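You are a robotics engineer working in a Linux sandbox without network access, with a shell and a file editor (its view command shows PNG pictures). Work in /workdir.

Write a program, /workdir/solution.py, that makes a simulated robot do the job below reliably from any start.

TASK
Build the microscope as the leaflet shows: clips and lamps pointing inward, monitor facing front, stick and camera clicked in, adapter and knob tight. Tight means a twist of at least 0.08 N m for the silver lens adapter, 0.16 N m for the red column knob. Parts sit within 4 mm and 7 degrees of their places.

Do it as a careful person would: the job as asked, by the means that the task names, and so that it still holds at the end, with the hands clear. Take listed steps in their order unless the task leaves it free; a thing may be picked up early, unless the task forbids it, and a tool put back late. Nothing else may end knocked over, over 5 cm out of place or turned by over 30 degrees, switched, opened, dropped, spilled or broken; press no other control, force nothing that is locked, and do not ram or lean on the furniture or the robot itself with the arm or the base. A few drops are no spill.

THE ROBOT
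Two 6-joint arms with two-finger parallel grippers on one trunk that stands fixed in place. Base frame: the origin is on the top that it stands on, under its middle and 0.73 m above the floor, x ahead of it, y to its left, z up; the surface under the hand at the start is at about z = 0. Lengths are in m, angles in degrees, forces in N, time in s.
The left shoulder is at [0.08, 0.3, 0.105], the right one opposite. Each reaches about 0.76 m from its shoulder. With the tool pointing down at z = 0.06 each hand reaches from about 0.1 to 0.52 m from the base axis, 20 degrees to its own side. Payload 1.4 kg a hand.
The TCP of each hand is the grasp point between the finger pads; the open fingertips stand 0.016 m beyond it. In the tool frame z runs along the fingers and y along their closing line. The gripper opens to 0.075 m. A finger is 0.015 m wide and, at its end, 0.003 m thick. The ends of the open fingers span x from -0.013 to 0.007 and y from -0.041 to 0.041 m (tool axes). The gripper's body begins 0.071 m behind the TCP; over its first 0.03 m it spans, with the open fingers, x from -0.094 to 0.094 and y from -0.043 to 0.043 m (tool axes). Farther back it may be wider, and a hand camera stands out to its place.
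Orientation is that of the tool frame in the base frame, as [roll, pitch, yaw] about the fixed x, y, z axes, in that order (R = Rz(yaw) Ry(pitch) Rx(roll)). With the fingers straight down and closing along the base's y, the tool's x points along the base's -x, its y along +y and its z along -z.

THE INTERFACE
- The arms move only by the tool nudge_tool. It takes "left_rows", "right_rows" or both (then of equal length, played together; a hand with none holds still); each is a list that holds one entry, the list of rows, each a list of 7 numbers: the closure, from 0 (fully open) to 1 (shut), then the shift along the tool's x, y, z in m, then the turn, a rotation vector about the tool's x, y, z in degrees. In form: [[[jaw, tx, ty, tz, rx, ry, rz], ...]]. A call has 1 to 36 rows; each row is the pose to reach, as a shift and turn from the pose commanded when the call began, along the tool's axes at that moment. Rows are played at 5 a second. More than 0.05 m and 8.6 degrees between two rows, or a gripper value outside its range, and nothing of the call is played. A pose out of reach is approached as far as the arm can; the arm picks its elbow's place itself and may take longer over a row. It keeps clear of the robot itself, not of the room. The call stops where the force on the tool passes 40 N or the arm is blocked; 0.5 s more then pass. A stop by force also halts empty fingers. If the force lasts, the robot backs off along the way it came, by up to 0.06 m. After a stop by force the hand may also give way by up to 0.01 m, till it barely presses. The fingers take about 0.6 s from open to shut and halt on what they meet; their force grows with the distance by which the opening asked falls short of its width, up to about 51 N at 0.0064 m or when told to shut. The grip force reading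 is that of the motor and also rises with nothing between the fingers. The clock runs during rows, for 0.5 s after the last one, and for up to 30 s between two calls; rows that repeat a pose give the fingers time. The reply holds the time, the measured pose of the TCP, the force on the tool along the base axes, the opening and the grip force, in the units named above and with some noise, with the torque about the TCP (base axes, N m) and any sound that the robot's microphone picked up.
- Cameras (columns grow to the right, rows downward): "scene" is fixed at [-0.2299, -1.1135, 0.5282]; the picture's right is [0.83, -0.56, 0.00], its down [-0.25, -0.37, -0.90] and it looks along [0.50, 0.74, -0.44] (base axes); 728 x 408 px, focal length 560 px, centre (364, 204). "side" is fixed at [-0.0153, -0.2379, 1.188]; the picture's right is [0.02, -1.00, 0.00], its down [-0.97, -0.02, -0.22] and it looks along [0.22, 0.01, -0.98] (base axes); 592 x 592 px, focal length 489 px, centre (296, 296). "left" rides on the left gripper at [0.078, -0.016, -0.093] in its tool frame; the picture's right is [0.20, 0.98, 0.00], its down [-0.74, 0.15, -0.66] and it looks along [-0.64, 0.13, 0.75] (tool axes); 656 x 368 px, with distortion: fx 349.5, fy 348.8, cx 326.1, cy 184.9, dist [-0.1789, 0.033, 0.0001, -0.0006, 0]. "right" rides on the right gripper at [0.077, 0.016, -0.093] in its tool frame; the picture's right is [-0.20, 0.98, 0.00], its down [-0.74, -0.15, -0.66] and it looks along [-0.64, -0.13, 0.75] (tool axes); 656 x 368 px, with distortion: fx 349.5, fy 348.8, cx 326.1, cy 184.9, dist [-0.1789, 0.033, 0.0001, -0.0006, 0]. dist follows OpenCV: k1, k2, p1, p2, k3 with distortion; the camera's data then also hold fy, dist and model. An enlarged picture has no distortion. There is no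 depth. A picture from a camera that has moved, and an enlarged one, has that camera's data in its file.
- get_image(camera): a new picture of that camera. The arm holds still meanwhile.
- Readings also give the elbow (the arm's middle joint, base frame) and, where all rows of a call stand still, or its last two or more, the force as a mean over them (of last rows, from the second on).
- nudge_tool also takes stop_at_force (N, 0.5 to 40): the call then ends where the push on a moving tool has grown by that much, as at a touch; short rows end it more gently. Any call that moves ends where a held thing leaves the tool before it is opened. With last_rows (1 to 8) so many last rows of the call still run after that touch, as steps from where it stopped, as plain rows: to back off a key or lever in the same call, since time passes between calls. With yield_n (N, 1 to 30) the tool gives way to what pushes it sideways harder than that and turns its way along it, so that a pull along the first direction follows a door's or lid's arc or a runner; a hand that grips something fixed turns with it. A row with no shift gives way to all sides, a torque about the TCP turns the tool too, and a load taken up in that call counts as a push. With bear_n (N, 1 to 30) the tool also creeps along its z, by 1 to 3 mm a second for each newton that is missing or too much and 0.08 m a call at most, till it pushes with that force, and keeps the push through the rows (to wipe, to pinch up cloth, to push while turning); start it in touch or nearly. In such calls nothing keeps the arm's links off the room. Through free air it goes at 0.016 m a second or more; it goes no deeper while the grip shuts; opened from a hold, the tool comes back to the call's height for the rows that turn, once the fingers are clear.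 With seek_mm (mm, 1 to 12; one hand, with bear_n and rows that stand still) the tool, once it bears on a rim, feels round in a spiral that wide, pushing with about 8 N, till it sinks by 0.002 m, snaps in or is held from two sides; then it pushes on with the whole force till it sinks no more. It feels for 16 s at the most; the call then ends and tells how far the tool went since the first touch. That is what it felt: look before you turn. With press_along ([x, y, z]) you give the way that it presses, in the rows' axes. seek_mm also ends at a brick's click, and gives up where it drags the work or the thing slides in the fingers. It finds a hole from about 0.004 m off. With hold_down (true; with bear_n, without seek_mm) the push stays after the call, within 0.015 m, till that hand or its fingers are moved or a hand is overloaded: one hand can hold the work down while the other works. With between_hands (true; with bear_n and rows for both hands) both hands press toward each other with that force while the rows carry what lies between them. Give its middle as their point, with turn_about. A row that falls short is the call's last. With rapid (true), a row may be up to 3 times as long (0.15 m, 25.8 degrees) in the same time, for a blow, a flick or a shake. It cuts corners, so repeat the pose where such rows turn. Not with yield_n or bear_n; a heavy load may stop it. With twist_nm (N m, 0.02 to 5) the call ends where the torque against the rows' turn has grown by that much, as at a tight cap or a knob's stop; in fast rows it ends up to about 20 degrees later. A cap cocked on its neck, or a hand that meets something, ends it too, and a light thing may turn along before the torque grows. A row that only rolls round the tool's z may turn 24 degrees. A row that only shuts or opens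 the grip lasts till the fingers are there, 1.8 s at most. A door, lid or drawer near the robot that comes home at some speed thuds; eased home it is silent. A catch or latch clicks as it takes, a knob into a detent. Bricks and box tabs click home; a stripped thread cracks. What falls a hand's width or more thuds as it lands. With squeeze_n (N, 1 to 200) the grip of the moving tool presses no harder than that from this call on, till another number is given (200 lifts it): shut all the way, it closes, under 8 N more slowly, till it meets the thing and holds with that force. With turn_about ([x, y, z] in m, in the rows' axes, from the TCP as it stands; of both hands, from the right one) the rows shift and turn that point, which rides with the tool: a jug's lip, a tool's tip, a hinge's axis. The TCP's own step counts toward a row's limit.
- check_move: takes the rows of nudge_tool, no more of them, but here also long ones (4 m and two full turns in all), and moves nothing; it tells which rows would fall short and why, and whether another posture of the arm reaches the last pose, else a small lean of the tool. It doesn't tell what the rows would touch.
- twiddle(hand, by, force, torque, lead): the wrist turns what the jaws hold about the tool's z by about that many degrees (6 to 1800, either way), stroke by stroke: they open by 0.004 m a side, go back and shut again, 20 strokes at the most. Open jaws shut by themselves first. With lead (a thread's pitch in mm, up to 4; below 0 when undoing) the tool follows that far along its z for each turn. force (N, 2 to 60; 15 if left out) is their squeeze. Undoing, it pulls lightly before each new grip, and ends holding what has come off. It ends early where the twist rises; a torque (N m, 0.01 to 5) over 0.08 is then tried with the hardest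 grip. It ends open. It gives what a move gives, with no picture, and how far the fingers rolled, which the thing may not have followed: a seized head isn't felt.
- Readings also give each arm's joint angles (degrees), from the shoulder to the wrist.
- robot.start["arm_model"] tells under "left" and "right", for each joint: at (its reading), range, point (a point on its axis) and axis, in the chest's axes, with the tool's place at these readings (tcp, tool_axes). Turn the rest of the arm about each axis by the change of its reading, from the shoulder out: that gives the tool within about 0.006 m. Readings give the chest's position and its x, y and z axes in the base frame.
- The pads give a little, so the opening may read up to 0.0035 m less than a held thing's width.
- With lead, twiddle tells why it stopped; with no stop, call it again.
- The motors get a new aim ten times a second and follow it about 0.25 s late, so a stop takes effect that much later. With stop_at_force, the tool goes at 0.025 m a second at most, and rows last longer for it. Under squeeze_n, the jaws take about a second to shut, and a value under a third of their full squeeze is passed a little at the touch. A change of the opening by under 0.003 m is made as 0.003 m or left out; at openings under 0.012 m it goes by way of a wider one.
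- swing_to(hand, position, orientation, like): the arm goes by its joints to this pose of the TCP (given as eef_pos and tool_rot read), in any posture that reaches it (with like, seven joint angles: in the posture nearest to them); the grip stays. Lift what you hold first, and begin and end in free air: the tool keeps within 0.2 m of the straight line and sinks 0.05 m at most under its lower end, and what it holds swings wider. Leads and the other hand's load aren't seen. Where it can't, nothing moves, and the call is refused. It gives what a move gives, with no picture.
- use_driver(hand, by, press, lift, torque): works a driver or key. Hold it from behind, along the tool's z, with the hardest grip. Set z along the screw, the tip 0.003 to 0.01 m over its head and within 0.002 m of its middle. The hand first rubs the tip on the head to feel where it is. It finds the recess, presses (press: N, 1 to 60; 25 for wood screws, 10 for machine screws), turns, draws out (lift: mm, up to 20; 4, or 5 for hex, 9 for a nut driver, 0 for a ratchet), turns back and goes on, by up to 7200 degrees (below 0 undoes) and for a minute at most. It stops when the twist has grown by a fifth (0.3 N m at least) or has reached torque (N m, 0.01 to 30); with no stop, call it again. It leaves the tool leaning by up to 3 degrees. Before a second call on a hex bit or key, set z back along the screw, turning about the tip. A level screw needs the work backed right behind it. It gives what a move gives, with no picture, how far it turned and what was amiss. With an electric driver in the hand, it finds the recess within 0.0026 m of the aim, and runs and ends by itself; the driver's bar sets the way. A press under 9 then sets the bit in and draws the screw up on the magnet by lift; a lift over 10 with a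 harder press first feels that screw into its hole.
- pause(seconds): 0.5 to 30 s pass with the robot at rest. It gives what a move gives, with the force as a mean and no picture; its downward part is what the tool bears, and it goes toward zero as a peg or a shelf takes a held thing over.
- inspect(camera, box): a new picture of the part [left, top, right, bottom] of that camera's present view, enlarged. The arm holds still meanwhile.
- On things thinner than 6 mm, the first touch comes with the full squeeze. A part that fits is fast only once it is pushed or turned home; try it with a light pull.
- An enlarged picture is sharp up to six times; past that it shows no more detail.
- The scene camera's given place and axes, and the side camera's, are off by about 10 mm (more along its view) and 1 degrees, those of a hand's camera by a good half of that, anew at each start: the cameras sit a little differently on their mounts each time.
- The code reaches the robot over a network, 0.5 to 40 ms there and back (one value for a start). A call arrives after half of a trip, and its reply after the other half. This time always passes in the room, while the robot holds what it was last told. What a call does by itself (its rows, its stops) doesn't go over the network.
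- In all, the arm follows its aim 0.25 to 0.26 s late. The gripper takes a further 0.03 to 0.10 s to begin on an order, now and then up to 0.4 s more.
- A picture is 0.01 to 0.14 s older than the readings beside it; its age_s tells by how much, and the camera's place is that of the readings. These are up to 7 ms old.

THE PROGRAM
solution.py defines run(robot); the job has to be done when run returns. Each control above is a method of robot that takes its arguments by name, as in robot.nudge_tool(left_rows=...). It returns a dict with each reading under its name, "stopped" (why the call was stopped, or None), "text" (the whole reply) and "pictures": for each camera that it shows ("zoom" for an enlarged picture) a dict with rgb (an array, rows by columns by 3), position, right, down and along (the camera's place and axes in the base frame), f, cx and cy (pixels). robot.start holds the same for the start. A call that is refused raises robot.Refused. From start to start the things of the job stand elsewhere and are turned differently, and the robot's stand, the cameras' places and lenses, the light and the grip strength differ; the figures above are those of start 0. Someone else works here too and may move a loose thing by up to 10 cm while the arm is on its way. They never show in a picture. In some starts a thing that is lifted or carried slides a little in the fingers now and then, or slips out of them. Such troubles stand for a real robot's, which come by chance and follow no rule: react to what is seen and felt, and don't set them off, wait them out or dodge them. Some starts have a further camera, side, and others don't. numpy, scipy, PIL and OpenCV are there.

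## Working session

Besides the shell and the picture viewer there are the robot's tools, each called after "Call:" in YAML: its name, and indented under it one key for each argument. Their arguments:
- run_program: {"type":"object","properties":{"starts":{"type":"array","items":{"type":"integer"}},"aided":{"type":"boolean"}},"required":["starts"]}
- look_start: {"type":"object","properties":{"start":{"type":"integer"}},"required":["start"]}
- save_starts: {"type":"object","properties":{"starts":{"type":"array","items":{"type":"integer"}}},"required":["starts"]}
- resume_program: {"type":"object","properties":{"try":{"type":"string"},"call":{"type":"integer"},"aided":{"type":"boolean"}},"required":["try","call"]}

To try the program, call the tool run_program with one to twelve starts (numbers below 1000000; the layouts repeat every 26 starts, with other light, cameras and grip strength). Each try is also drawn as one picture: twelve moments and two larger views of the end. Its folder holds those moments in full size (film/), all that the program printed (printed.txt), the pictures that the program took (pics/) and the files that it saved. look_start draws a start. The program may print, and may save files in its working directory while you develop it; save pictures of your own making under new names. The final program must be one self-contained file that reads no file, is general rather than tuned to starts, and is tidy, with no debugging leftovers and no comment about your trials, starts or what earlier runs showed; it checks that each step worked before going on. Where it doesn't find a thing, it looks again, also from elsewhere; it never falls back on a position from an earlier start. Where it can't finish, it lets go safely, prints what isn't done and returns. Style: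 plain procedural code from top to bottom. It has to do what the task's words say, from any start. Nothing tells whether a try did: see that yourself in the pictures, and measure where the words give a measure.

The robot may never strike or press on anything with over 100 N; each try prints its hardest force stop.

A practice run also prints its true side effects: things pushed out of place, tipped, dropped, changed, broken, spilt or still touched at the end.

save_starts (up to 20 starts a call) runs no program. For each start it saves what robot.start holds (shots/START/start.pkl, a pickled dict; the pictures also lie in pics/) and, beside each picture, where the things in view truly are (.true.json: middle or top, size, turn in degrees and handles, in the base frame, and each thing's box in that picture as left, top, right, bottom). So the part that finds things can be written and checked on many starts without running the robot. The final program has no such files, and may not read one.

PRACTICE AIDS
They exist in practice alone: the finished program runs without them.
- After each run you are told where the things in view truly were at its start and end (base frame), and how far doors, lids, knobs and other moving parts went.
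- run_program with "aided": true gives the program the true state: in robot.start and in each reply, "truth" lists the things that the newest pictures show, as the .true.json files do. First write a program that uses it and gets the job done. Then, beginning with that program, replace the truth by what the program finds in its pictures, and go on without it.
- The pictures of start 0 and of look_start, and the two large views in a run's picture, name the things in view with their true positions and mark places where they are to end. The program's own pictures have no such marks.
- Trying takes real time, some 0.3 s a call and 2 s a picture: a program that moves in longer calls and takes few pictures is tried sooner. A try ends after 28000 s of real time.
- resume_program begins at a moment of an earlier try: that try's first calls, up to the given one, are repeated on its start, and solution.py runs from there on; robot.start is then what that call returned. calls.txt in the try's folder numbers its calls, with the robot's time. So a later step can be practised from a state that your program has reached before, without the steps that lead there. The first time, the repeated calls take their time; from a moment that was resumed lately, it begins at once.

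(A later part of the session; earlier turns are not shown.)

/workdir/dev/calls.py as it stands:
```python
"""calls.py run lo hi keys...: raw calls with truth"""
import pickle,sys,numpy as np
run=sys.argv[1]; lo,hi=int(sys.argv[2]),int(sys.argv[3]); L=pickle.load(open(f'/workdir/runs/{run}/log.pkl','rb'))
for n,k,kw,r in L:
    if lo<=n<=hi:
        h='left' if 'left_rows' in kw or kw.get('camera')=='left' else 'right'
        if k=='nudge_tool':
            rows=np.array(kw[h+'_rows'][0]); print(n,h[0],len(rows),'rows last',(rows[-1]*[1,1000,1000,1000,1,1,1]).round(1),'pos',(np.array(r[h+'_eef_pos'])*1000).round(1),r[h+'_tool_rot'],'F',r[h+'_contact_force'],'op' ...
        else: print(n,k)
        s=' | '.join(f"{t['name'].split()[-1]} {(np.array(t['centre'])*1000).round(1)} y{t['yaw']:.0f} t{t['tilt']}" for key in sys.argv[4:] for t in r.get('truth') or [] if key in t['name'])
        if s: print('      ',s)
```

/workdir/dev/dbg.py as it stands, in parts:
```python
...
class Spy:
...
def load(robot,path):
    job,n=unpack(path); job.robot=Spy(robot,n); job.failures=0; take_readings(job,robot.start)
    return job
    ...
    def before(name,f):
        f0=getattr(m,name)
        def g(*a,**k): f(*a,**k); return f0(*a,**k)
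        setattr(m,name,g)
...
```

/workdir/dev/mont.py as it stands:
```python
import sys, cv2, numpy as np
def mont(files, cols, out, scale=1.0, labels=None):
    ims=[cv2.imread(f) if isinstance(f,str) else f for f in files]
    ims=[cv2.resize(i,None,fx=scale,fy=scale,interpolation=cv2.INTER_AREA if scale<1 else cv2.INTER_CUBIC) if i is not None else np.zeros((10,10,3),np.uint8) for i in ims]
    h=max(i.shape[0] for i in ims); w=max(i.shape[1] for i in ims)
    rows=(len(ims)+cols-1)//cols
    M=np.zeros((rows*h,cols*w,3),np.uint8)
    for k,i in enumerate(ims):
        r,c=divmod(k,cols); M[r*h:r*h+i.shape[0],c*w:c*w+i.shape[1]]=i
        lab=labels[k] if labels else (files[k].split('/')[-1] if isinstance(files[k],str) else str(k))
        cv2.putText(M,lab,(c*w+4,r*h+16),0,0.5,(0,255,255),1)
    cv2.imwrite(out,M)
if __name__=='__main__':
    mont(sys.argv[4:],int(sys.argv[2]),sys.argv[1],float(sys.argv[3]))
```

```bash
cd /workdir; tail -5 runs/042_start122/log.txt | cut -c1-200; cat runs/042_start122/printed.txt | tail -5 | cut -c1-200; dmesg 2>/dev/null | tail -3; grep -n "clip\|>>\|=====" runs/042_start161/log.txt | cut -c1-170 | tail -50
```

```text
   [308] l second lamp 0.71 d=[ 1.   0.1  1.5 -0.1 -0.6  0. ] err=[ 1.6  1.  -0.1] tilt=[-0.1  1.2] yaw=0.6
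   [308] l second lamp 0.50 d=[ 0.8  0.   1.   0.  -0.4 -0. ] err=[ 1.6  1.4 -6.8] tilt=[ 0.  -0.4] yaw=0.6
   [308] l second lamp 0.33 d=[ 0.1 -0.   0.2  0.  -0.2 -0. ] err=[  1.6   0.8 -16.7] tilt=[ 0.  -0.2] yaw=0.6
   [308] l second lamp 0.71 d=[-0.2 -0.  -0.6 -0.1  1.   0.1] err=[1.6 0.5 0.6] tilt=[-0.1  1. ] yaw=0.7
   [308] load True [-0.4 -0.  -2.3  0.1 -1.1 -0.1]
base [315.23 -70.58   0.     0.     0.    -0.06]
[117] >> Fitting the plate: the plate is not where it was.
   [125] BASE [0.1 0.6 0.3 0.1 0.  0. ] 0.62
[132] found again plate [180. 151.   2.   0.  -0. -77.] err=[ 0.4 -0.4  1.7] tilt=[-0.2  0.1] yaw=0.3
1012:   [1020] clear_view right ('first clip',) 0.83
1013:   [1022] r first clip 0.45 d=[-0.9 -0.3 -0.5  0.   0.1 -0.1] err=[ 0.7 -2.7 -0.5] tilt=[0.  0.1] yaw=-8.2
1015:   [1022] CLIP first clip 7.3 true err=[ 0.4 -1.8 -0. ] tilt=[0. 0.] yaw=-8.2
1016:[1022] >> Straightening the first clip: there is no room to take it.
1017:  File "/workdir/dev/micro.py", line 2210, in straighten_clips
1018:    turn_clip(job, name, goal @ at(yaw=turn - np.clip(turn, -60, 60)))
1023:  File "/workdir/dev/micro.py", line 2081, in turn_clip
1029:   [1022] clear_view right ('first clip',) 0.83
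1030:   [1024] r first clip 0.48 d=[ 0.4 -0.5  0.1 -0.  -0.  -0. ] err=[ 0.9 -1.4  0.1] tilt=[-0.1 -0. ] yaw=-8.2
1032:   [1024] CLIP first clip 9.3 true err=[ 0.4 -1.8 -0. ] tilt=[0. 0.] yaw=-8.2
1033:[1024] >> Straightening the first clip: there is no room to take it.
1034:  File "/workdir/dev/micro.py", line 2210, in straighten_clips
1035:    turn_clip(job, name, goal @ at(yaw=turn - np.clip(turn, -60, 60)))
1040:  File "/workdir/dev/micro.py", line 2081, in turn_clip
1046:   [1024] clear_view right ('first clip',) 0.83
1047:   [1026] r first clip 0.46 d=[ 1.5 -0.2  0.5 -0.  -0.1  0.1] err=[ 0.7 -0.2  0.5] tilt=[-0.  -0.1] yaw=-8.1
1049:   [1026] CLIP first clip 9.2 true err=[ 0.4 -1.8 -0. ] tilt=[0. 0.] yaw=-8.2
1050:[1026] >> Straightening the first clip: there is no room to take it.
1051:  File "/workdir/dev/micro.py", line 2210, in straighten_clips
1052:    turn_clip(job, name, goal @ at(yaw=turn - np.clip(turn, -60, 60)))
1057:  File "/workdir/dev/micro.py", line 2081, in turn_clip
1063:   [1026] clear_view right ('first clip',) 0.83
1064:   [1028] r first clip 0.45 d=[ 0.9 -0.6  0.4 -0.1 -0.   0. ] err=[ 1.  -0.9  0.4] tilt=[-0.1 -0.1] yaw=-8.1
1066:   [1028] CLIP first clip 9.6 true err=[ 0.4 -1.8 -0. ] tilt=[0. 0.] yaw=-8.2
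1067:[1028] >> Straightening the first clip: there is no room to take it.
1068:  File "/workdir/dev/micro.py", line 2210, in straighten_clips
1069:    turn_clip(job, name, goal @ at(yaw=turn - np.clip(turn, -60, 60)))
1074:  File "/workdir/dev/micro.py", line 2081, in turn_clip
1080:   [1028] clear_view right ('first clip',) 0.83
1081:   [1030] r first clip 0.50 d=[ 0.7 -0.6  0.4 -0.1 -0.   0. ] err=[ 1.  -1.1  0.4] tilt=[-0.1 -0. ] yaw=-8.1
1083:   [1030] CLIP first clip 9.0 true err=[ 0.4 -1.8 -0. ] tilt=[0. 0.] yaw=-8.2
1084:[1030] >> Straightening the first clip: there is no room to take it.
1085:  File "/workdir/dev/micro.py", line 2210, in straighten_clips
1086:    turn_clip(job, name, goal @ at(yaw=turn - np.clip(turn, -60, 60)))
1091:  File "/workdir/dev/micro.py", line 2081, in turn_clip
1097:   [1030] clear_view right ('first clip',) 0.83
1098:   [1032] r first clip 0.49 d=[ 0.5 -0.8  0.4 -0.1  0.  -0. ] err=[ 1.2 -1.2  0.4] tilt=[-0.1  0. ] yaw=-8.2
1100:   [1032] CLIP first clip 8.9 true err=[ 0.4 -1.8 -0. ] tilt=[0. 0.] yaw=-8.2
1101:[1032] >> Straightening the first clip: there is no room to take it.
1102:  File "/workdir/dev/micro.py", line 2210, in straighten_clips
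1103:    turn_clip(job, name, goal @ at(yaw=turn - np.clip(turn, -60, 60)))
1108:  File "/workdir/dev/micro.py", line 2081, in turn_clip
1114:   [1032] clear_view right ('first clip',) 0.83
1115:   [1034] r first clip 0.47 d=[-0.4 -0.8  0.3 -0.1  0.  -0. ] err=[ 1.2 -2.1  0.3] tilt=[-0.1  0. ] yaw=-8.2
1117:   [1034] CLIP first clip 8.8 true err=[ 0.4 -1.8 -0. ] tilt=[0. 0.] yaw=-8.2
1118:[1034] >> Straightening the first clip: there is no room to take it.
1119:  File "/workdir/dev/micro.py", line 2210, in straighten_clips
1120:    turn_clip(job, name, goal @ at(yaw=turn - np.clip(turn, -60, 60)))
1125:  File "/workdir/dev/micro.py", line 2081, in turn_clip
1131:[1034] >> The microscope is built.
```

```bash
cd /workdir; grep -n "clip\|>>\|=====\|tongue" runs/042_start176/log.txt | cut -c1-170 | sed -n '1,200p' | awk -F'[][]' '{print}' | tail -130
```

```text
217:   [249] r second clip 0.14 d=[-0.2 -0.5  2.  -0.2  0.1  0. ] err=[  1.2   0.8 -16. ] tilt=[-0.2  0.2] yaw=-54.9
218:   [249] r second clip 0.27 d=[ 0.7  1.2 -0.4  6.3 -3.7 -0. ] err=[-0.5  1.8 -0.4] tilt=[ 6.3 -3.6] yaw=-55.1
221:   [256] r second clip 0.19 d=[ 0.4  0.8 -7.7 -0.6  0.4  0. ] err=[-0.8  0.9 -6.8] tilt=[-0.4  0.8] yaw=-55.0
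222:   [256] r second clip 0.35 d=[ 0.4  1.  -2.3  0.8 -0.4 -0. ] err=[-0.7  0.8  2. ] tilt=[-5.3  3.7] yaw=-55.2
223:   [256] r second clip 0.34 d=[ 0.2  0.4  5.  -0.1  0.1 -0. ] err=[-0.5  0.7 -3.1] tilt=[0.1 0.5] yaw=-55.1
224:   [256] r second clip 0.14 d=[ 0.1  0.3  3.6  0.4 -0.2 -0. ] err=[ -0.4   0.6 -13.5] tilt=[0.6 0.2] yaw=-55.1
225:   [256] r second clip 0.36 d=[ 0.8  1.6 -2.2  1.1 -0.6  0. ] err=[-1.3  1.2  2. ] tilt=[-4.9  3.5] yaw=-55.2
228:   [261] r second clip 0.32 d=[ 0.2  0.5  0.3  0.3 -0.1  0. ] err=[-0.6  1.5  1.2] tilt=[0.8 0.1] yaw=-55.1
229:   [261] r second clip 0.31 d=[ 0.5  1.1 -2.   0.8 -0.4  0. ] err=[-0.3  1.2  1.2] tilt=[0.5 0.2] yaw=-55.1
230:   [261] r second clip 0.26 d=[ 0.   0.2  4.2  2.3 -1.4 -0. ] err=[-0.3  1.2 -3.8] tilt=[ 2.9 -1.2] yaw=-55.2
231:   [261] r second clip 0.07 d=[-0.2 -0.4  2.8  0.3 -0.2 -0. ] err=[  0.3   0.9 -14.2] tilt=[0.8 0.1] yaw=-55.1
232:   [261] r second clip 0.38 d=[ 2.3  4.3 -4.4  5.4 -3.1  0. ] err=[-4.4  3.5 -3.4] tilt=[ 5.9 -2.9] yaw=-55.3
247:   [282] r second clip 0.25 d=[-0.2 -0.3  4.1  0.7 -0.4  0. ] err=[-3.8  2.6  1.5] tilt=[1.1 0.2] yaw=-55.0
248:   [282] r second clip 0.38 d=[ 0.2  0.5 -2.3  0.5 -0.2  0. ] err=[0.2 0.2 2.4] tilt=[-5.1  3.9] yaw=-55.1
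249:   [282] r second clip 0.20 d=[-0.1 -0.1  0.4  0.3 -0.2 -0. ] err=[ -4.    2.6 -11.2] tilt=[0.8 0.3] yaw=-55.0
250:   [282] r second clip 0.11 d=[-0.1 -0.2  3.3  0.6 -0.4 -0. ] err=[ -4.    2.5 -17.3] tilt=[1.1 0.2] yaw=-55.0
251:   [282] r second clip 0.38 d=[ 0.3  0.7 -2.2  0.7 -0.4  0. ] err=[-0.1  0.3  2.4] tilt=[-4.9  3.8] yaw=-55.1
254:   [286] r second clip 0.39 d=[ 0.4  0.8 -0.3  0.7 -0.4 -0. ] err=[-0.9  1.   0.8] tilt=[ 0.7 -0.4] yaw=-55.2
255:   [286] r second clip 0.39 d=[ 0.6  1.2 -2.5  1.  -0.6 -0. ] err=[-0.8  1.   0.8] tilt=[ 0.6 -0.3] yaw=-55.2
256:   [286] r second clip 0.40 d=[-0.1 -0.2  8.1  2.7 -1.6 -0. ] err=[0.2 0.5 0.2] tilt=[ 2.7 -1.6] yaw=-55.2
257:   [286] r second clip 0.10 d=[-0.1 -0.2  2.2  0.3 -0.2  0. ] err=[  0.1   0.5 -14.7] tilt=[ 0.4 -0.1] yaw=-55.2
258:   [286] r second clip 0.44 d=[ 0.6  1.2 -0.7  3.8 -2.2 -0. ] err=[-1.2  1.2  0.3] tilt=[ 3.9 -2.2] yaw=-55.3
266:   [297] r second clip 0.49 d=[-0.  -0.4  0.   0.1  0.  -0. ] err=[-1.1 -0.   0.4] tilt=[0.3 0.3] yaw=-53.0
267:   [297] r second clip 0.49 d=[-0.2 -0.5 -0.   0.1  0.1 -0.6] err=[-0.9 -0.2  0.3] tilt=[0.3 0.3] yaw=-53.6
268:   [297] on parent second clip [-0.  -0.4  0.   0.1  0.  -0. ]
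269:   [297] GAP second clip 0.12 err=[-0.7 -0.7 -0. ] tilt=[0. 0.] yaw=-53.1
270:   [297] clear_view right ('first clip',) 0.83
271:   [299] r first clip 0.56 d=[ 0.3  1.1 -0.2  0.   0.1  0. ] err=[ 0.3 -1.2 -0.2] tilt=[-0.  -0.1] yaw=1.9
272:   [299] tongue (-2.7, 'err=[ 0.3 -1.2 -0.2] tilt=[-0.  -0.1] yaw=-0.8')
273:   [299] CLIP first clip -2.7 true err=[-0.8 -0.9 -0. ] tilt=[0. 0.] yaw=1.9
274:   [299] clear_view right ('second clip',) 0.83
275:   [301] r second clip 0.39 d=[-0.2 -1.2  0.7 -0.1 -0.  -0.1] err=[ 0.5 -0.9  0.7] tilt=[-0.1 -0. ] yaw=-53.2
276:   [301] tongue None
277:   [302] clear_view left ('second clip',) 0.83
278:   [304] l second clip 0.39 d=[-0.1 -1.   0.1 -0.1  0.  -0. ] err=[ 0.3 -0.8  0.1] tilt=[-0.1  0. ] yaw=-53.1
279:   [304] tongue None
280:   [306] clear_view right ('second clip',) 0.84
281:   [308] r second clip 0.33 d=[ 1.5  1.   0.1  0.1 -0.1  0. ] err=[-1.6  0.9  0.1] tilt=[ 0.1 -0.1] yaw=-53.1
282:   [308] tongue (47.2, 'err=[-1.6  0.9  0.1] tilt=[ 0.1 -0.1] yaw=-5.9')
283:   [308] CLIP second clip 47.2 true err=[-0.7 -0.7 -0. ] tilt=[0. 0.] yaw=-53.1
284:   [312] l second clip 0.42 d=[-0.4  1.9 -0.   0.1 -0.   1.3] err=[-1.6 -2.4 -0. ] tilt=[0.1 0.1] yaw=-4.6
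285:   [314] l second clip 0.38 d=[ 0.3 -0.4 -0.4 -0.  -0.  -0. ] err=[-1.6 -1.9 -0.5] tilt=[0.1 0. ] yaw=-4.6
286:   [318] l second clip 0.23 d=[ 0.6 -0.1 -0.7 -0.  -0.1 -0. ] err=[-0.  -3.3 -1.5] tilt=[-0.4  0.4] yaw=15.3
287:   [318] tongue None
288:   [319] l second clip 0.24 d=[ 0.1  0.1 -1.   0.1  0.1 -0. ] err=[ 0.2 -3.8 -1.7] tilt=[-0.4  0.6] yaw=15.3
291:[324] turned second clip
292:   [324] clear_view left ('second clip',) 0.83
293:   [326] l second clip 0.37 d=[-0.6 -2.   1.  -0.2 -0.  -0.1] err=[ 1.5 -0.2  1. ] tilt=[-0.2 -0. ] yaw=15.8
294:   [326] tongue None
295:   [328] clear_view right ('second clip',) 0.84
296:   [331] r second clip 0.40 d=[ 0.8 -0.2 -0.1  0.  -0.   0. ] err=[-0.3  1.2 -0.1] tilt=[ 0. -0.] yaw=15.9
297:   [331] tongue (-18.0, 'err=[-0.3  1.2 -0.2] tilt=[ 0. -0.] yaw=-2.1')
298:   [331] CLIP second clip -18.0 true err=[-0.4  0.4 -0. ] tilt=[0. 0.] yaw=15.9
299:   [334] r second clip 0.51 d=[ 0.9 -0.6  0.6  0.  -0.  -0. ] err=[0.4 1.  0.6] tilt=[ 0.  -0.1] yaw=-2.1
300:   [336] r second clip 0.53 d=[ 1.1  0.1  0.3  0.  -0.   0. ] err=[0.7 2.2 0.9] tilt=[ 0.  -0.1] yaw=-2.1
301:   [341] r second clip 0.61 d=[ 0.6 -0.1  0.9  0.  -0.1 -0. ] err=[0.1 1.2 0.5] tilt=[ 0.2 -0.3] yaw=-14.4
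302:   [341] tongue None
303:   [342] r second clip 0.60 d=[ 0.2 -0.1  0.9 -0.2  0.2 -0. ] err=[-0.   0.7  0.5] tilt=[0.1 0.1] yaw=-14.4
306:[346] turned second clip
307:   [346] clear_view right ('second clip',) 0.84
308:   [348] r second clip 0.42 d=[-0.1 -0.8 -0.  -0.1  0.  -0. ] err=[ 0.5 -0.5 -0. ] tilt=[-0.1  0. ] yaw=-14.1
309:   [348] tongue (6.6, 'err=[ 0.5 -0.5 -0. ] tilt=[-0.1  0. ] yaw=-7.5')
310:   [348] CLIP second clip 6.6 true err=[-0.3 -0.5 -0. ] tilt=[0. 0.] yaw=-14.1
311:   [352] l second clip 0.47 d=[-0.5 -1.3  0.1 -0.  -0.  -0.3] err=[ 1.  -0.9  0.1] tilt=[-0. -0.] yaw=-7.8
312:   [355] l second clip 0.50 d=[ 1.4 -2.2 -0.  -0.  -0.   0.2] err=[3.  0.8 0.1] tilt=[-0. -0.] yaw=-7.7
313:   [362] l second clip 0.31 d=[-0.4  1.1  0.1 -0.   0.  -0.1] err=[2.4 0.4 0.5] tilt=[-0.  -0.1] yaw=-32.7
314:   [362] tongue None
315:   [363] l second clip 0.24 d=[ 0.2  0.3  0.1 -0.5  0.4  0. ] err=[3.1 1.2 0.5] tilt=[-0.5  0.2] yaw=-32.7
318:[367] turned second clip
319:   [367] clear_view left ('second clip',) 0.83
320:   [369] l second clip 0.38 d=[-0.7 -1.1  0.1 -0.1  0.1 -0. ] err=[ 0.5 -0.6  0.1] tilt=[-0.1  0.1] yaw=-32.1
321:   [369] tongue None
322:   [371] clear_view right ('second clip',) 0.83
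323:   [373] r second clip 0.45 d=[ 1.2 -0.5  0.5 -0.1 -0.1  0. ] err=[-0.1  1.4  0.5] tilt=[-0.1 -0.1] yaw=-32.1
324:   [373] tongue (36.0, 'err=[-0.1  1.4  0.4] tilt=[-0.1 -0.1] yaw=3.9')
325:   [373] CLIP second clip 36.0 true err=[-0.6  0.1 -0. ] tilt=[0. 0.] yaw=-32.1
326:   [376] r second clip 0.42 d=[-2.5 -1.3  0.9 -0.1  0.  -0.2] err=[ 1.9 -1.1  0.9] tilt=[-0.1 -0. ] yaw=3.7
327:   [378] r second clip 0.43 d=[ 0.5  0.1 -0.5  0.1 -0.   0.1] err=[ 1.5 -0.8  0.4] tilt=[ 0. -0.] yaw=3.8
328:   [381] r second clip 0.41 d=[-0.2  0.2  0.5 -0.1  0.  -0. ] err=[ 0.8 -0.5  0.3] tilt=[ 0.2 -0.5] yaw=83.6
329:   [381] tongue (74.6, 'err=[ 0.7 -0.5  0.3] tilt=[ 0.2 -0.5] yaw=158.2')
330:   [382] r second clip 0.37 d=[ 0.2  0.2  0.6 -0.   0.1 -0. ] err=[ 0.7 -0.4  0.3] tilt=[ 0.2 -0.5] yaw=158.2
333:[387] turned second clip
334:   [387] clear_view right ('second clip',) 0.84
335:   [389] r second clip 0.40 d=[-0.8 -0.3 -0.1  0.   0.1 -0. ] err=[-0.9 -1.1 -0.1] tilt=[0.  0.1] yaw=93.9
336:   [389] tongue (-89.0, 'err=[-0.9 -1.1 -0.1] tilt=[0.  0.1] yaw=4.9')
337:   [389] CLIP second clip -89.0 true err=[-1.2 -0.3 -0. ] tilt=[0. 0.] yaw=93.9
338:   [394] l second clip 0.50 d=[ 1.1  0.1 -0.2 -0.1 -0.   0. ] err=[-0.1 -0.2 -0.2] tilt=[-0.   0.1] yaw=4.9
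339:   [397] l second clip 0.51 d=[ 0.1 -0.3  0.3 -0.1  0.   0.3] err=[ 0.  -0.5  0.1] tilt=[0.  0.2] yaw=5.2
341:[409] >> Straightening the second clip: the second clip is not between the fingers.
342:  File "/workdir/dev/micro.py", line 2210, in straighten_clips
343:    turn_clip(job, name, goal @ at(yaw=turn - np.clip(turn, -60, 60)))
348:  File "/workdir/dev/micro.py", line 2085, in turn_clip
363:   [412] clear_view left ('second clip',) 0.84
365:   [414] l second clip 0.36 d=[ 0.5 -2.3  0.1 -0.2 -0.   0.1] err=[ 1.3 -0.3  0.1] tilt=[-0.2 -0.1] yaw=112.0
366:   [414] tongue None
368:   [415] clear_view right ('second clip',) 0.83
370:   [417] r second clip 0.42 d=[ 0.7 -0.   0.3 -0.  -0.   0. ] err=[-1.  -0.1  0.3] tilt=[-0. -0.] yaw=111.9
371:   [417] tongue None
373:   [418] clear_view left ('second clip',) 0.83
376:   [421] l second clip 0.45 d=[-1.3  0.7 -0.   0.   0.  -0.1] err=[-1.7 -2.2 -0. ] tilt=[0. 0.] yaw=111.8
377:   [421] tongue None
380:   [423] clear_view right ('second clip',) 0.83
382:   [425] r second clip 0.38 d=[ 0.2  0.8 -0.3  0.1 -0.  -0. ] err=[-1.8 -0.6 -0.3] tilt=[ 0.1 -0. ] yaw=111.9
383:   [425] tongue None
384:[425] >> Straightening the second clip: its tongue is not seen.
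385:  File "/workdir/dev/micro.py", line 2206, in straighten_clips
386:    turn = clip_turn(job, name, goal)
390:  File "/workdir/dev/micro.py", line 2066, in clip_turn
391:    raise Trouble("its tongue is not seen")
397:   [426] clear_view right ('second clip',) 0.83
399:   [428] r second clip 0.38 d=[-0.2 -0.8  0.2 -0.1 -0.   0. ] err=[-0.2 -1.   0.2] tilt=[-0.1 -0. ] yaw=111.9
400:   [428] tongue None
402:   [429] clear_view left ('second clip',) 0.83
404:   [431] l second clip 0.45 d=[-1.1  0.3  0.3 -0.   0.  -0.1] err=[-1.3 -1.9  0.3] tilt=[-0.  0.] yaw=111.8
405:   [431] tongue None
407:   [432] clear_view right ('second clip',) 0.84
409:   [434] r second clip 0.39 d=[ 0.9 -0.3  0.1 -0.  -0.1  0. ] err=[-0.7  0.1  0.1] tilt=[-0.  -0.1] yaw=111.9
410:   [434] tongue None
412:   [435] clear_view left ('second clip',) 0.83
414:   [437] l second clip 0.43 d=[-0.8  0.5 -0.2  0.   0.  -0.1] err=[-1.5 -1.6 -0.2] tilt=[0. 0.] yaw=111.8
415:   [437] tongue None
416:[437] >> Straightening the second clip: its tongue is not seen.
417:  File "/workdir/dev/micro.py", line 2206, in straighten_clips
418:    turn = clip_turn(job, name, goal)
422:  File "/workdir/dev/micro.py", line 2066, in clip_turn
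423:    raise Trouble("its tongue is not seen")
429:   [438] clear_view left ('second clip',) 0.84
431:   [440] l second clip 0.35 d=[-0.7  0.4  0.   0.   0.1 -0. ] err=[-1.4 -1.5  0. ] tilt=[0.  0.1] yaw=111.9
432:   [440] tongue None
434:   [441] clear_view right ('second clip',) 0.83
```

```bash
cd /workdir; grep -n "clip" src/30_kit.py src/70_look.py src/60_sight.py src/80_plan.py | cut -c1-220; cat > dev/clips.py <<'E'
import pickle,sys,glob,re,numpy as np
for run in sys.argv[1:]:
    try: L=pickle.load(open(f'/workdir/runs/{run}/log.pkl','rb'))
    except Exception as e: continue
    steps={int(m.group(1)):m.group(2) for l in open(f'/workdir/runs/{run}/log.txt') for m in [re.match(r'\[(\d+)\] saved before(\d+)',l)] if m}
    last={}; out=[]
    for n,k,kw,r in L:
        if n in steps: out.append(f'|S{steps[n]}')
        for t in r.get('truth') or []:
            if t['name']=='stage clip' and abs(t['centre'][2]-0.037)<0.001:
                key='a' if t['yaw']%360<180 else 'b'; y=(t['yaw']%180)-90
                if key not in last or abs(last[key]-y)>0.9: last[key]=y; out.append(f'{key}{y:+.0f}@{n}')
    print(run,' '.join(out))
E
python3 dev/clips.py $(ls runs | grep "^04[12]") | cut -c1-420
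```

```text
src/30_kit.py:27:    "clip": shape(cut(drum(7.5, 0, 14, "dark"), drum(2.85, 0, 14, edges="t")), block(6, 30, -4, 4, 0, 1.2, "any", "t"),
src/30_kit.py:79:         "adapter", "first clip", "second clip"]
src/30_kit.py:93:    "clip": part(360, (0, 15, [(0, 0, 13)], [90, 270]), (0.05, 15, [(0, 0, 13)], [30, 60, 120, 150, 210, 240, 300, 330])),
src/30_kit.py:138:    step("clip", "base", at(STAGE_X, PIN_Y, 30, -90), 10),
src/30_kit.py:139:    step("clip", "base", at(STAGE_X, -PIN_Y, 30, 90), 10),
src/30_kit.py:153:# The steps after which the clips are checked, with the degrees by which they may be off.
src/70_look.py:30:    xy = np.clip(C[:, :2] / np.maximum(C[:, 2:], 0.02), -1.2, 1.2)
src/70_look.py:33:    low, high = np.clip(pixels.min(0) - 10, 0, pic.size), np.clip(pixels.max(0) + 10, 0, pic.size)
src/70_look.py:35:    middle = np.clip((low + high) / 2, half, pic.size - half)
src/70_look.py:64:    return np.clip(2 - 2 * known, 0, 1)
src/70_look.py:95:    """A clip's pose, turned about its hub to where the edges tell most about that turn; None if the picture does not tell."""
src/70_look.py:256:                i, j = np.clip([RIM + round(x / CELL), RIM + round(y / CELL)], 0, 2 * RIM)
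src/70_look.py:401:    if kind_of(name) == "clip":
src/60_sight.py:33:    shares = np.clip(points @ balls[:, :3].T / (points ** 2).sum(1, keepdims=True), 0, 1)
src/60_sight.py:75:    offsets = steps[2:-2] + np.clip(0.5 * (a - c) / np.minimum(a - 2 * b + c, -1e-6), -0.5, 0.5)
src/60_sight.py:118:    return np.clip(255 * shares ** 6 * power / (power + 4), 0, 255).astype(np.uint8)
src/60_sight.py:137:    x, y = np.moveaxis(np.clip(project(pic, points) + 0.5, 0, pic.size - 1).astype(int), -1, 0)
src/80_plan.py:88:    each[np.isfinite(each)] += (np.clip(0.4 - pushing / 0.015, 0, 1) + 1.5 * stretch ** 2
041_start104 |S0 |S1 b-1@171 |S2 a+0@205 b+0@209 |S3 |S4 |S5 |S6 b-1@341 b+0@344 |S7 |S8 |S9 b-1@438 b+0@457 a-1@464 b-1@478 a+0@499 a+1@541 b+0@541 a+3@542 b-2@542 |S10 |S11 |S12 |S13 |S14
041_start114 |S0 |S1 b-1@166 |S2 a-2@199 |S3 |S4 |S5 |S6 |S7 |S8 |S9 b+0@507 a-3@514 a-2@521 b+1@521 b+2@528 b+1@535 a+0@561 b+2@580 |S10 |S11
041_start122 |S0 |S1 b-1@200 |S2 a-6@233 a-4@238 a+0@251 b+0@251 a+4@254 a+3@256 b-1@256 a+2@272 a+1@275 |S3 |S4 |S5 |S6 |S7 |S8 |S9 b+0@616 b-1@622 b+0@632 a-1@648 b+1@648 |S10 |S11 |S12 |S13 |S14
041_start130 |S0 |S1 b-1@166 |S2 a+1@196 |S3 |S4 |S5 |S6 |S7 |S8 |S9 a+0@477 a-1@479 b-2@479 b-3@484 a+0@493 a-1@498 a+0@507 b-4@507 a+2@538 b-5@538 a+1@540 a+2@557 b-6@557 |S10 |S11 |S12 a+3@723 b-5@727 |S13 |S14 a-2@1077 b-6@1077 b-1@1113 b+0@1114 |S14
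041_start135 |S0 |S1 b-1@170 |S2 a-3@199 a-4@202 a-3@220 a+0@223 a+1@225 |S3 |S4 |S5 |S6 |S7 |S8 |S9 a+2@469 a+3@470 b-2@505 a+2@557 |S10 |S11 |S12 |S13 |S14
041_start139 |S0 |S1 b-4@168 |S2 a-1@196 b+0@214 |S3 |S4 |S5 |S6 |S7 |S8 |S9 a+0@450 a-1@464 b+1@471 a+0@471 b+0@473 b+1@487 a-1@487 |S10 |S11 |S12 |S13 |S14
041_start145 |S0 |S1 b-1@171 |S2 a-2@200 |S3 |S4 |S5 |S6 |S7 |S8 |S9 b-2@467 |S10 |S11 |S12 |S13 |S14
041_start148 |S0 |S1 b-35@166 b-1@177 |S2 a-3@213 a+2@229 a+1@232 a+0@233 |S3 |S4 |S5 |S6 |S7 |S8 |S9 b-2@612 a+1@612 b-3@620 b-4@636 a+3@636 b-6@644 b-7@661 b-9@662 a+5@662 b-8@682 a+4@702 |S10 |S11 |S12 |S13 |S14 b-3@1090 b+4@1093 b+5@1094 b-9@1096 b+1@1116 b+4@1117
041_start151 
042_start104 |S0 |S1 b-1@165 |S2 a-2@193 a-1@197 a+6@198 a+7@212 a+1@215 |S3 |S4 |S5 |S6 |S7 |S8 |S9 a+0@439 a+1@458 b-4@458 a+2@472 b-5@472 b-3@479 a+3@505 a+4@524 |S10 |S11 |S12 |S13 |S14
042_start114 |S0 |S1 b+16@176 |S2 a-9@213 b+0@237 a-6@251 a+1@255 |S3 |S4 |S5 |S6 |S7 |S8 |S9 b+1@527 a+2@541 b+0@553 a+3@554 b-2@560 a+5@579 b-3@581 a+6@617 a+7@618 b-4@618 |S10 |S11 |S12 |S13 |S14 b-5@1108 a-1@1113
042_start151 |S0 |S1 b-1@171 b-2@174 |S2 a-2@200 a-3@201 |S3 |S4 |S5 |S6 |S7 |S8 |S9 a-2@526 b-3@540 a+1@540 b-4@542 a+2@548 b+1@556 a+0@556 b-2@566 a+1@566 b-3@567 a+2@567 b-4@568 b+0@610 a+3@610 b-1@611 a+4@611 |S10 |S11 |S12 |S13 |S14
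042_start157 |S0 |S1 b-1@172 |S2 a-2@200 b+0@203 a-1@203 |S3 |S4 |S5 |S6 |S7 |S8 |S9 b-1@424 a-2@440 a-1@442 b+0@458 |S10 |S11 |S12 |S13 b-1@656 b+0@676 |S14
042_start159 |S0 |S1 b-1@166 |S2 a-2@195 |S3 |S4 |S5 |S6 |S7 |S8 |S9 a-1@423 b-2@423 a+2@444 b-1@444 a+1@445 b+1@451 b+2@452 a+2@458 b+1@458 a+3@505 a+1@522 b+0@523 |S10 |S11 |S12 |S13 a+2@749 |S14 a+4@896 b-2@896
042_start161 |S0 |S1 b-2@171 |S2 a-2@200 |S3 |S4 |S5 |S6 |S7 |S8 |S9 a-1@451 b-5@452 a+2@452 a+3@477 b-6@507 a+4@509 b-7@529 |S10 b-8@568 a+6@568 b-10@569 a+8@569 |S11 |S12 |S13 |S14 b-8@1004 b+3@1007 b+4@1008
042_start165 |S0 |S1 b-2@173 |S2 a-1@202 b-1@205 |S3 |S4 |S5 |S6 |S7 |S8 |S9 b-2@456 b-1@458 b-2@484 |S10 |S11 |S12 b-4@699 a+0@699 |S13 a-1@779 |S14
042_start167 |S0 |S1 b-1@167 |S2 a-2@195 |S3 |S4 |S5 |S6 |S7 |S8 |S9 a+1@417 a+2@441 b-2@449 a+3@464 a+2@487 |S10 |S11 |S12 |S13 |S14 b-5@893 a+5@893 b-7@922 b+0@927 a-3@948
042_start176 |S0 |S1 b-1@178 b-2@182 |S2 a+53@290 a+33@317 a-7@320 a-15@321 a-16@323 a-4@340 a+14@343 a+18@356 a+19@357 a+21@360 a+39@361 a+33@364 a+32@366 a-40@379 a-48@380 a-88@383 b+86@384 b-2@385 b+86@385 b-2@386 b+86@386 b-2@387 b+86@387 b-2@388 b+86@388 b-2@389 b+86@389 b-2@390 b+86@390 b-2@391 b+86@391 b-2@392 b+86@392 b-2@393 b+86@393 b-2@394 b+86@394 b-2@395 b+86@395 b-2@396 b+86@396 b-2@397 b+86@397 b-2@398
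```

```bash
cd /workdir; grep -n "def find_tongue" -A45 src/*.py | cut -d- -f3- | cut -c1-150; grep -n '"clip"' -B1 -A3 src/30_kit.py | cut -c1-170; sed -n '/\[18[0-9]\]/,/\[226\]/p' runs/042_start176/log.txt | cut -c1-170 | head -50
```

```text
src/70_look.py:94:def find_tongue(pic, name, hub):
    """A clip's pose, turned about its hub to where the edges tell most about that turn; None if the picture does not tell."""
    poses, scores, infos = map(np.array, zip(*[measure(pic, name, T, spread(0.7, (0.3, 0.3, 6))) for T in hub @ YAWS]))
    merit = scores * infos[:, 5, 5]
    best = poses[merit.argmax()]
    stands_out = merit.max() > 2.5 * merit[np.abs(yaw_of(inv(best) @ poses)) > 20].max()
    return best if stands_out and shows_tongue(pic, name, hub) and shows_tongue(pic, name, best) else None


def viewpoints(arm, target, near, far):
    """Safe joints from which the camera sees a point from above, clear of the fingers and of the arm."""
    low, high = (0, 0.1, 0, near, 10 * DEG, -0.3), (2 * np.pi, 58 * DEG, 2 * np.pi, far, 16 * DEG, 0.3)
    around, slant, roll, distance, up, aside = arm.job.rng.uniform(low, high, (12000, 6)).T
    camera = (pose(target, np.outer(around, UP)) @ pose(turn=np.outer(slant, (0, 1, 0)))
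              @ pose(np.outer(distance, UP), np.outer(roll, UP)) @ FINGERS_DOWN @ pose(turn=np.c_[-up, aside, 0 * up]))
    joints = joints_for(arm, camera @ inv(arm.mount))
    joints = joints[joint_room(arm, joints) > 5 * DEG]
    joints = joints[swing_is_safe(joints)][:700]
    if len(joints):
        joints = joints[room_at(arm, joints) > 0.019]
        centres, radii = placed_balls(arm, joints, arm.opening)
        sight = np.linspace(camera_pose(arm, joints)[:, :3, 3], target, 12, axis=1)[:, 2:]
        gaps = np.linalg.norm(centres[:, None, :15] - sight[:, :, None], axis=-1) - radii[:15]
        joints = joints[gaps.min((1, 2)) > 0.03]
    return joints


def share_seen(arm, joints, name, place):
    """The share of a thing's edges that the camera would see from these joints."""
    view, S = view_from(arm, joints), shape_of(name)
    points, _ = visible_edges(view, S, inv(view.pose) @ place, occluders(view, name, place))
    return len(points) / len(outline(S, (inv(place) @ view.pose)[:3, 3])[0])


def clear_view(arm, names):
    """Joints from which the camera sees much of all these things, and the share of the worst seen one's edges."""
    places = arm.job.places
    options = viewpoints(arm, apply(places[names[0]], shape_of(names[0]).corners).mean(0), 0.15, 0.32)[:30]
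    return max(((joints, min(share_seen(arm, joints, name, places[name]) for name in names)) for joints in options),
               key=lambda option: option[1], default=(None, 0))


def park(arm):
    if np.abs(arm.joints - PARKED[arm.hand]).max() > 5 * DEG:
        travel(arm, PARKED[arm.hand])

26-                       *[drum(2.9, 0, 10, edges="t", frame=at(x)) for x in (PIN_Y, -PIN_Y)])),
27:    "clip": shape(cut(drum(7.5, 0, 14, "dark"), drum(2.85, 0, 14, edges="t")), block(6, 30, -4, 4, 0, 1.2, "any", "t"),
28-                  step=1 * MM),
29-    "holder": shape(block(-21, 21, -85.4, 85.4, 0, 18, "wood")),
30-    "stick": shape(rounded(9, 4.5, 36, 2, "red"), block(-5.7, 5.7, -2.2, 2.2, -10, 0, edges="bs"), step=1 * MM),
--
92-                  edgewise=[(0.1, 10, [(0, 20, 5), (30, 20, 5), (-30, 20, 5), (48, 15, 5), (-48, 15, 5)], [90, 270])]),
93:    "clip": part(360, (0, 15, [(0, 0, 13)], [90, 270]), (0.05, 15, [(0, 0, 13)], [30, 60, 120, 150, 210, 240, 300, 330])),
94-    "stick": part(180, (0, 8.8, [(0, 0, 20)], [90]), (0.1, 17.8, [(0, 0, 20)], [0])),
95-    "lamp": part(360, (0, 21.6, [(0, 0, 14)], [90, 270]), (0.05, 21.6, [(0, 0, 14)], [0, 180]),
96-                 (0.8, 6.2, [(0, 0, 45)], [90, 270])),
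--
137-    step("plate", "base", at(STAGE_X, 0, DECK, 90), 20),
138:    step("clip", "base", at(STAGE_X, PIN_Y, 30, -90), 10),
139:    step("clip", "base", at(STAGE_X, -PIN_Y, 30, 90), 10),
140-    step("stick", "base", at(SLOT_X, SLOT_Y, DECK), 10, free=1.8, push=15, clicks=True),
141-    step("lamp", "base", at(STAGE_X, SOCKET_Y, DECK, -90), 12),
142-    step("lamp", "base", at(STAGE_X, -SOCKET_Y, DECK, 90), 12),
   [180] slide_home True [-0.4 -0.5 -1.2 -0.5  0.6 -1.3]
   [184] r base 0.64 d=[ 0.9  0.   0.3  0.2  0.1 -0.1] 
   [185] r first clip 0.56 d=[-0.4  0.5  0.1 -0.4 -0.3 -0.3] err=[ 0.7 -0.6  0.6] tilt=[0.4 0.1] yaw=1.5
   [185] r first clip 0.67 d=[-1.1  0.7 -0.2 -0.2 -0.  -1.9] err=[0.9 0.1 0.2] tilt=[ 0.3 -0.2] yaw=-0.1
   [185] on parent first clip [-0.4  0.5  0.1 -0.4 -0.3 -0.3]
   [185] GAP first clip 0.21 err=[-0.8 -0.9 -0. ] tilt=[0. 0.] yaw=1.9
===== clip 423.4 664
[185] saved before2
   [185] PLAN second clip 0.12 l+24
   [190] l second clip 0.55 d=[-2.   1.4  0.4  0.1  0.   0.9] err=[2.  1.4 0. ] tilt=[-0. -0.] yaw=-0.4
   [192] l second clip 0.58 d=[-1.9  0.7  0.2  0.   0.   0.4] err=[2.7 3.3 0.2] tilt=[-0.1 -0. ] yaw=-0.0
   [195] l second clip 0.65 d=[ 0.9 -0.   0.5 -0.   0.1  0. ] err=[1.3 3.2 0.4] tilt=[-0.  -0.3] yaw=0.3
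   [195] tongue (0.1, 'err=[1.3 3.1 0.4] tilt=[ 0.  -0.3] yaw=0.3')
   [196] l second clip 0.63 d=[-0.4  0.5 -0.1  0.1  0.2  0. ] err=[ 1.8  4.4 -0.2] tilt=[-0.2 -0.5] yaw=0.3
   [196] load True [-0.4 -0.2  0.3 -0.  -0.3 -0. ]
   [196] close_on l tool [396.16 127.32  18.58] q [-32.  27.   6. -32. -23. -91.] F [-1.8, 0.6, 2.3] M [-0.01, -0.09, 0.0] open 13.1 t 445.7
   [198] l second clip 0.60 d=[ 0.7 -0.4  0.3  0.   0.1 -0. ] err=[1.3 4.3 1.1] tilt=[ 0.7 -1.1] yaw=0.3
   [198] l second clip 0.60 d=[ 0.4 -0.2  0.3  0.1  0.2 -0. ] err=[1.2 4.1 1.2] tilt=[ 0.8 -1. ] yaw=0.3
   [198] l second clip 0.28 d=[-3.1  1.9  5.6 -0.1 -0.3  0. ] err=[ 3.5  8.1 -2.6] tilt=[ 0.8 -0.7] yaw=0.4
   [198] l second clip 0.06 d=[-0.1  0.1  0.2 -0.  -0.  -0. ] err=[  1.5   5.3 -17.1] tilt=[ 0.7 -1. ] yaw=0.4
   [198] l second clip 0.60 d=[ 1.  -0.5  0.5 -0.  -0.  -0. ] err=[1.1 4.  1.2] tilt=[ 0.8 -1. ] yaw=0.3
   [198] load True [ 0.2 -0.  -0.3 -0.  -0.4  0.1]
   [198] PLAN second clip 0.03 l+24
[198] saved held2
   [198] seat [-25. -45.  30.   0.   0.  90.]
   [198] hover 30.0
   [200] stopped in row 5 (left hand): the held thing left the tool stopped in row 5 (left hand): the held thing left the tool; the commanded pose is now the measured one
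[200] >> Fitting the clip: the arm was stopped on its way.
  File "/workdir/dev/micro.py", line 2155, in install
    insert(arm, step, step.seats[costs[:, 0].argmin()])
    ~~~~~~^^^^^^^^^^^^^^^^^^^^^^^^^^^^^^^^^^^^^^^^^^^^^
  File "/workdir/dev/dbg.py", line 122, in g
    def g(*a,**k): f(*a,**k); return f0(*a,**k)
                                     ~~^^^^^^^^
  File "/workdir/dev/micro.py", line 2037, in insert
    travel(arm, hovering(arm, raised(job.places[step.parent] @ seat, step.depth + 5 * MM)))
    ~~~~~~^^^^^^^^^^^^^^^^^^^^^^^^^^^^^^^^^^^^^^^^^^^^^^^^^^^^^^^^^^^^^^^^^^^^^^^^^^^^^^^^^
  File "/workdir/dev/micro.py", line 722, in travel
    play_freely(arm, np.vstack([paced_line(arm, a, b) for a, b in zip([arm.joints] + corners, corners)] + [goal]))
    ~~~~~~~~~~~^^^^^^^^^^^^^^^^^^^^^^^^^^^^^^^^^^^^^^^^^^^^^^^^^^^^^^^^^^^^^^^^^^^^^^^^^^^^^^^^^^^^^^^^^^^^^^^^^^^
  File "/workdir/dev/micro.py", line 595, in play_freely
    raise Trouble("the arm was stopped on its way")

   [200] second clip l tool [ 292.04 -108.06   93.71] q [-58.  42. -36. -17.  21.  60.] F [-3.7, 6.1, -3.4] M [-0.04, 0.0, 0.02] open 0.0 t 459.3
   [200] - r tool [ 181.03 -613.98  310.79] q [-70. -22.   9. -49.  -1.   0.] F [0.2, -0.1, -0.1] M [0.02, -0.02, 0.02] open 30.8 t 459.3
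[200] saved trouble200
clip [290. -36.  37.] yaw -92.0 tilt 0 | clip [ 390. -110.   27.] yaw -124.0 tilt 180
   [209] r base 0.65 d=[-1.2  1.1  0.2  0.  -0.3  0.1] 
   [213] r base 0.77 d=[-0.7 -0.3 -0.4 -0.1  0.1  0.2] 
   [209] r base 0.64 d=[-0.5  1.4  0.2  0.1 -0.3 -0.1] 
```

```bash
cd /workdir; sed -n 128,165p src/30_kit.py | cut -c1-160; ls runs/042_start176/fits | grep -E "^03(1[0-9]|[4-9][0-9])" | tr '\n' ' '; python3 dev/mont.py /tmp/a.jpg 3 0.6 runs/042_start176/fits/031[48]*clip.jpg runs/042_start176/fits/03{36,41,55,62,78,81,97}*clip.jpg; python3 dev/calls.py 042_start176 376 386 | cut -c1-200
```

```text
    """A part, the thing that takes it, its seat on that thing, how far it comes down into the seat, the least that it
    drops in freely (mm), the push that it needs, how it tips when let go and how it may lean going in (degrees).
    A thread is given by its turn in degrees and the twist to reach, with a margin."""
    seats = np.vstack([seat @ symmetries(kind) @ pose(turn=(0, lean * DEG, 0)) for lean in leans])
    return Record(kind=kind, parent=parent, seat=seat, seats=seats, depth=depth * MM, free=free * MM, push=push,
                  clicks=clicks, thread=thread, stroke=45 if thread else 0, sag=pose(turn=(0, sag * DEG, 0)))


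LEAFLET = [
    step("plate", "base", at(STAGE_X, 0, DECK, 90), 20),
    step("clip", "base", at(STAGE_X, PIN_Y, 30, -90), 10),
    step("clip", "base", at(STAGE_X, -PIN_Y, 30, 90), 10),
    step("stick", "base", at(SLOT_X, SLOT_Y, DECK), 10, free=1.8, push=15, clicks=True),
    step("lamp", "base", at(STAGE_X, SOCKET_Y, DECK, -90), 12),
    step("lamp", "base", at(STAGE_X, -SOCKET_Y, DECK, 90), 12),
    step("long sleeve", "base", at(COLUMN_X, 0, DECK), 168),
    step("focus arm", "base", at(COLUMN_X, 0, 98.4), 90, sag=-1.8),
    step("lens", "focus arm", at(-93, 0, -29), 56.5),
    step("adapter", "lens", at(0, 0, 86), 6, push=17, thread=(1050, 0.12)),
    step("camera", "adapter", at(0, 0, 15.25), 7.5, free=2.8, push=22, clicks=True),
    step("short sleeve", "base", at(COLUMN_X, 0, 126.6), 61.5),
    step("bracket", "base", at(COLUMN_X, 0, 172.8, -90), 15.2, sag=2.5),
    step("knob", "base", at(COLUMN_X, 0, 189), 12, push=4, thread=(2100, 0.27)),
    step("monitor", "bracket", at(93.2, 0, 5, 90), 17, leans=(0, 3, -3, 5, -5)),
]
# The steps after which the clips are checked, with the degrees by which they may be off.
CLIP_CHECKS = {LEAFLET[2]: 3, LEAFLET[-1]: 5.5}


0312_second_clip.jpg 0314_second_clip.jpg 0318_second_clip.jpg 0319_second_clip.jpg 0341_second_clip.jpg 0342_second_clip.jpg 0348_second_clip.jpg 0352_second_clip.jpg 0355_second_clip.jpg 0362_second_clip.jpg 0363_second_clip.jpg 0369_second_clip.jpg 0373_second_clip.jpg 0376_second_clip.jpg 0378_second_clip.jpg 0381_second_clip.jpg 0382_second_clip.jpg 0389_second_clip.jpg 0394_second_clip.jpg 0397_second_clip.jpg 376 inspect
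377 r 7 rows last [ 0.7  2.  -6.4 67.   0.4  0.3 -0. ] pos [ 262.7 -120.9   81.7] [178.3, 38.8, -153.8] F [-0.9, 0.8, 1.6] op 0.0224   t 866.1
378 inspect
379 r 4 rows last [ 0.7  1.6 -1.7 35.  -0.  -0.  -0.1] pos [ 282.8 -111.6   54.2] [178.1, 38.8, -154.1] F [-1.2, 1.2, 1.2] op 0.0224   t 867.6
380 r 3 rows last [1. 0. 0. 0. 0. 0. 0.] pos [ 282.3 -111.1   53.9] [178.0, 38.8, -154.0] F [-0.1, 0.0, 2.9] op 0.0131   t 868.9
381 inspect
382 inspect
383 r 36 rows last [ 1.   0.6  5.9  1.2 24.7  1.5 33.5] pos [ 278.6 -106.4   50.1] [177.1, 35.4, 164.7] F [-1.6, -2.4, 1.5] op 0.0131   t 878.3
384 r 5 rows last [1.  0.7 0.3 0.2 3.5 0.2 4.6] pos [ 278.7 -106.6   49.5] [177.4, 35.0, 158.9] F [-0.9, 0.1, 1.0] op 0.0131   t 879.8
385 r 4 rows last [ 1.  -0.4  0.2 -0.4 -0.2  0.1  0.1] pos [ 278.7 -106.5   49.7] [177.3, 35.0, 158.8] F [-0.1, 1.8, 0.9] op 0.0131   t 881.1
386 r 3 rows last [0.6 0.  0.  0.  0.  0.  0. ] pos [ 277.7 -106.7   49.2] [177.6, 34.9, 158.9] F [-0.3, -3.5, -1.3] op 0.0312   t 882.5
```

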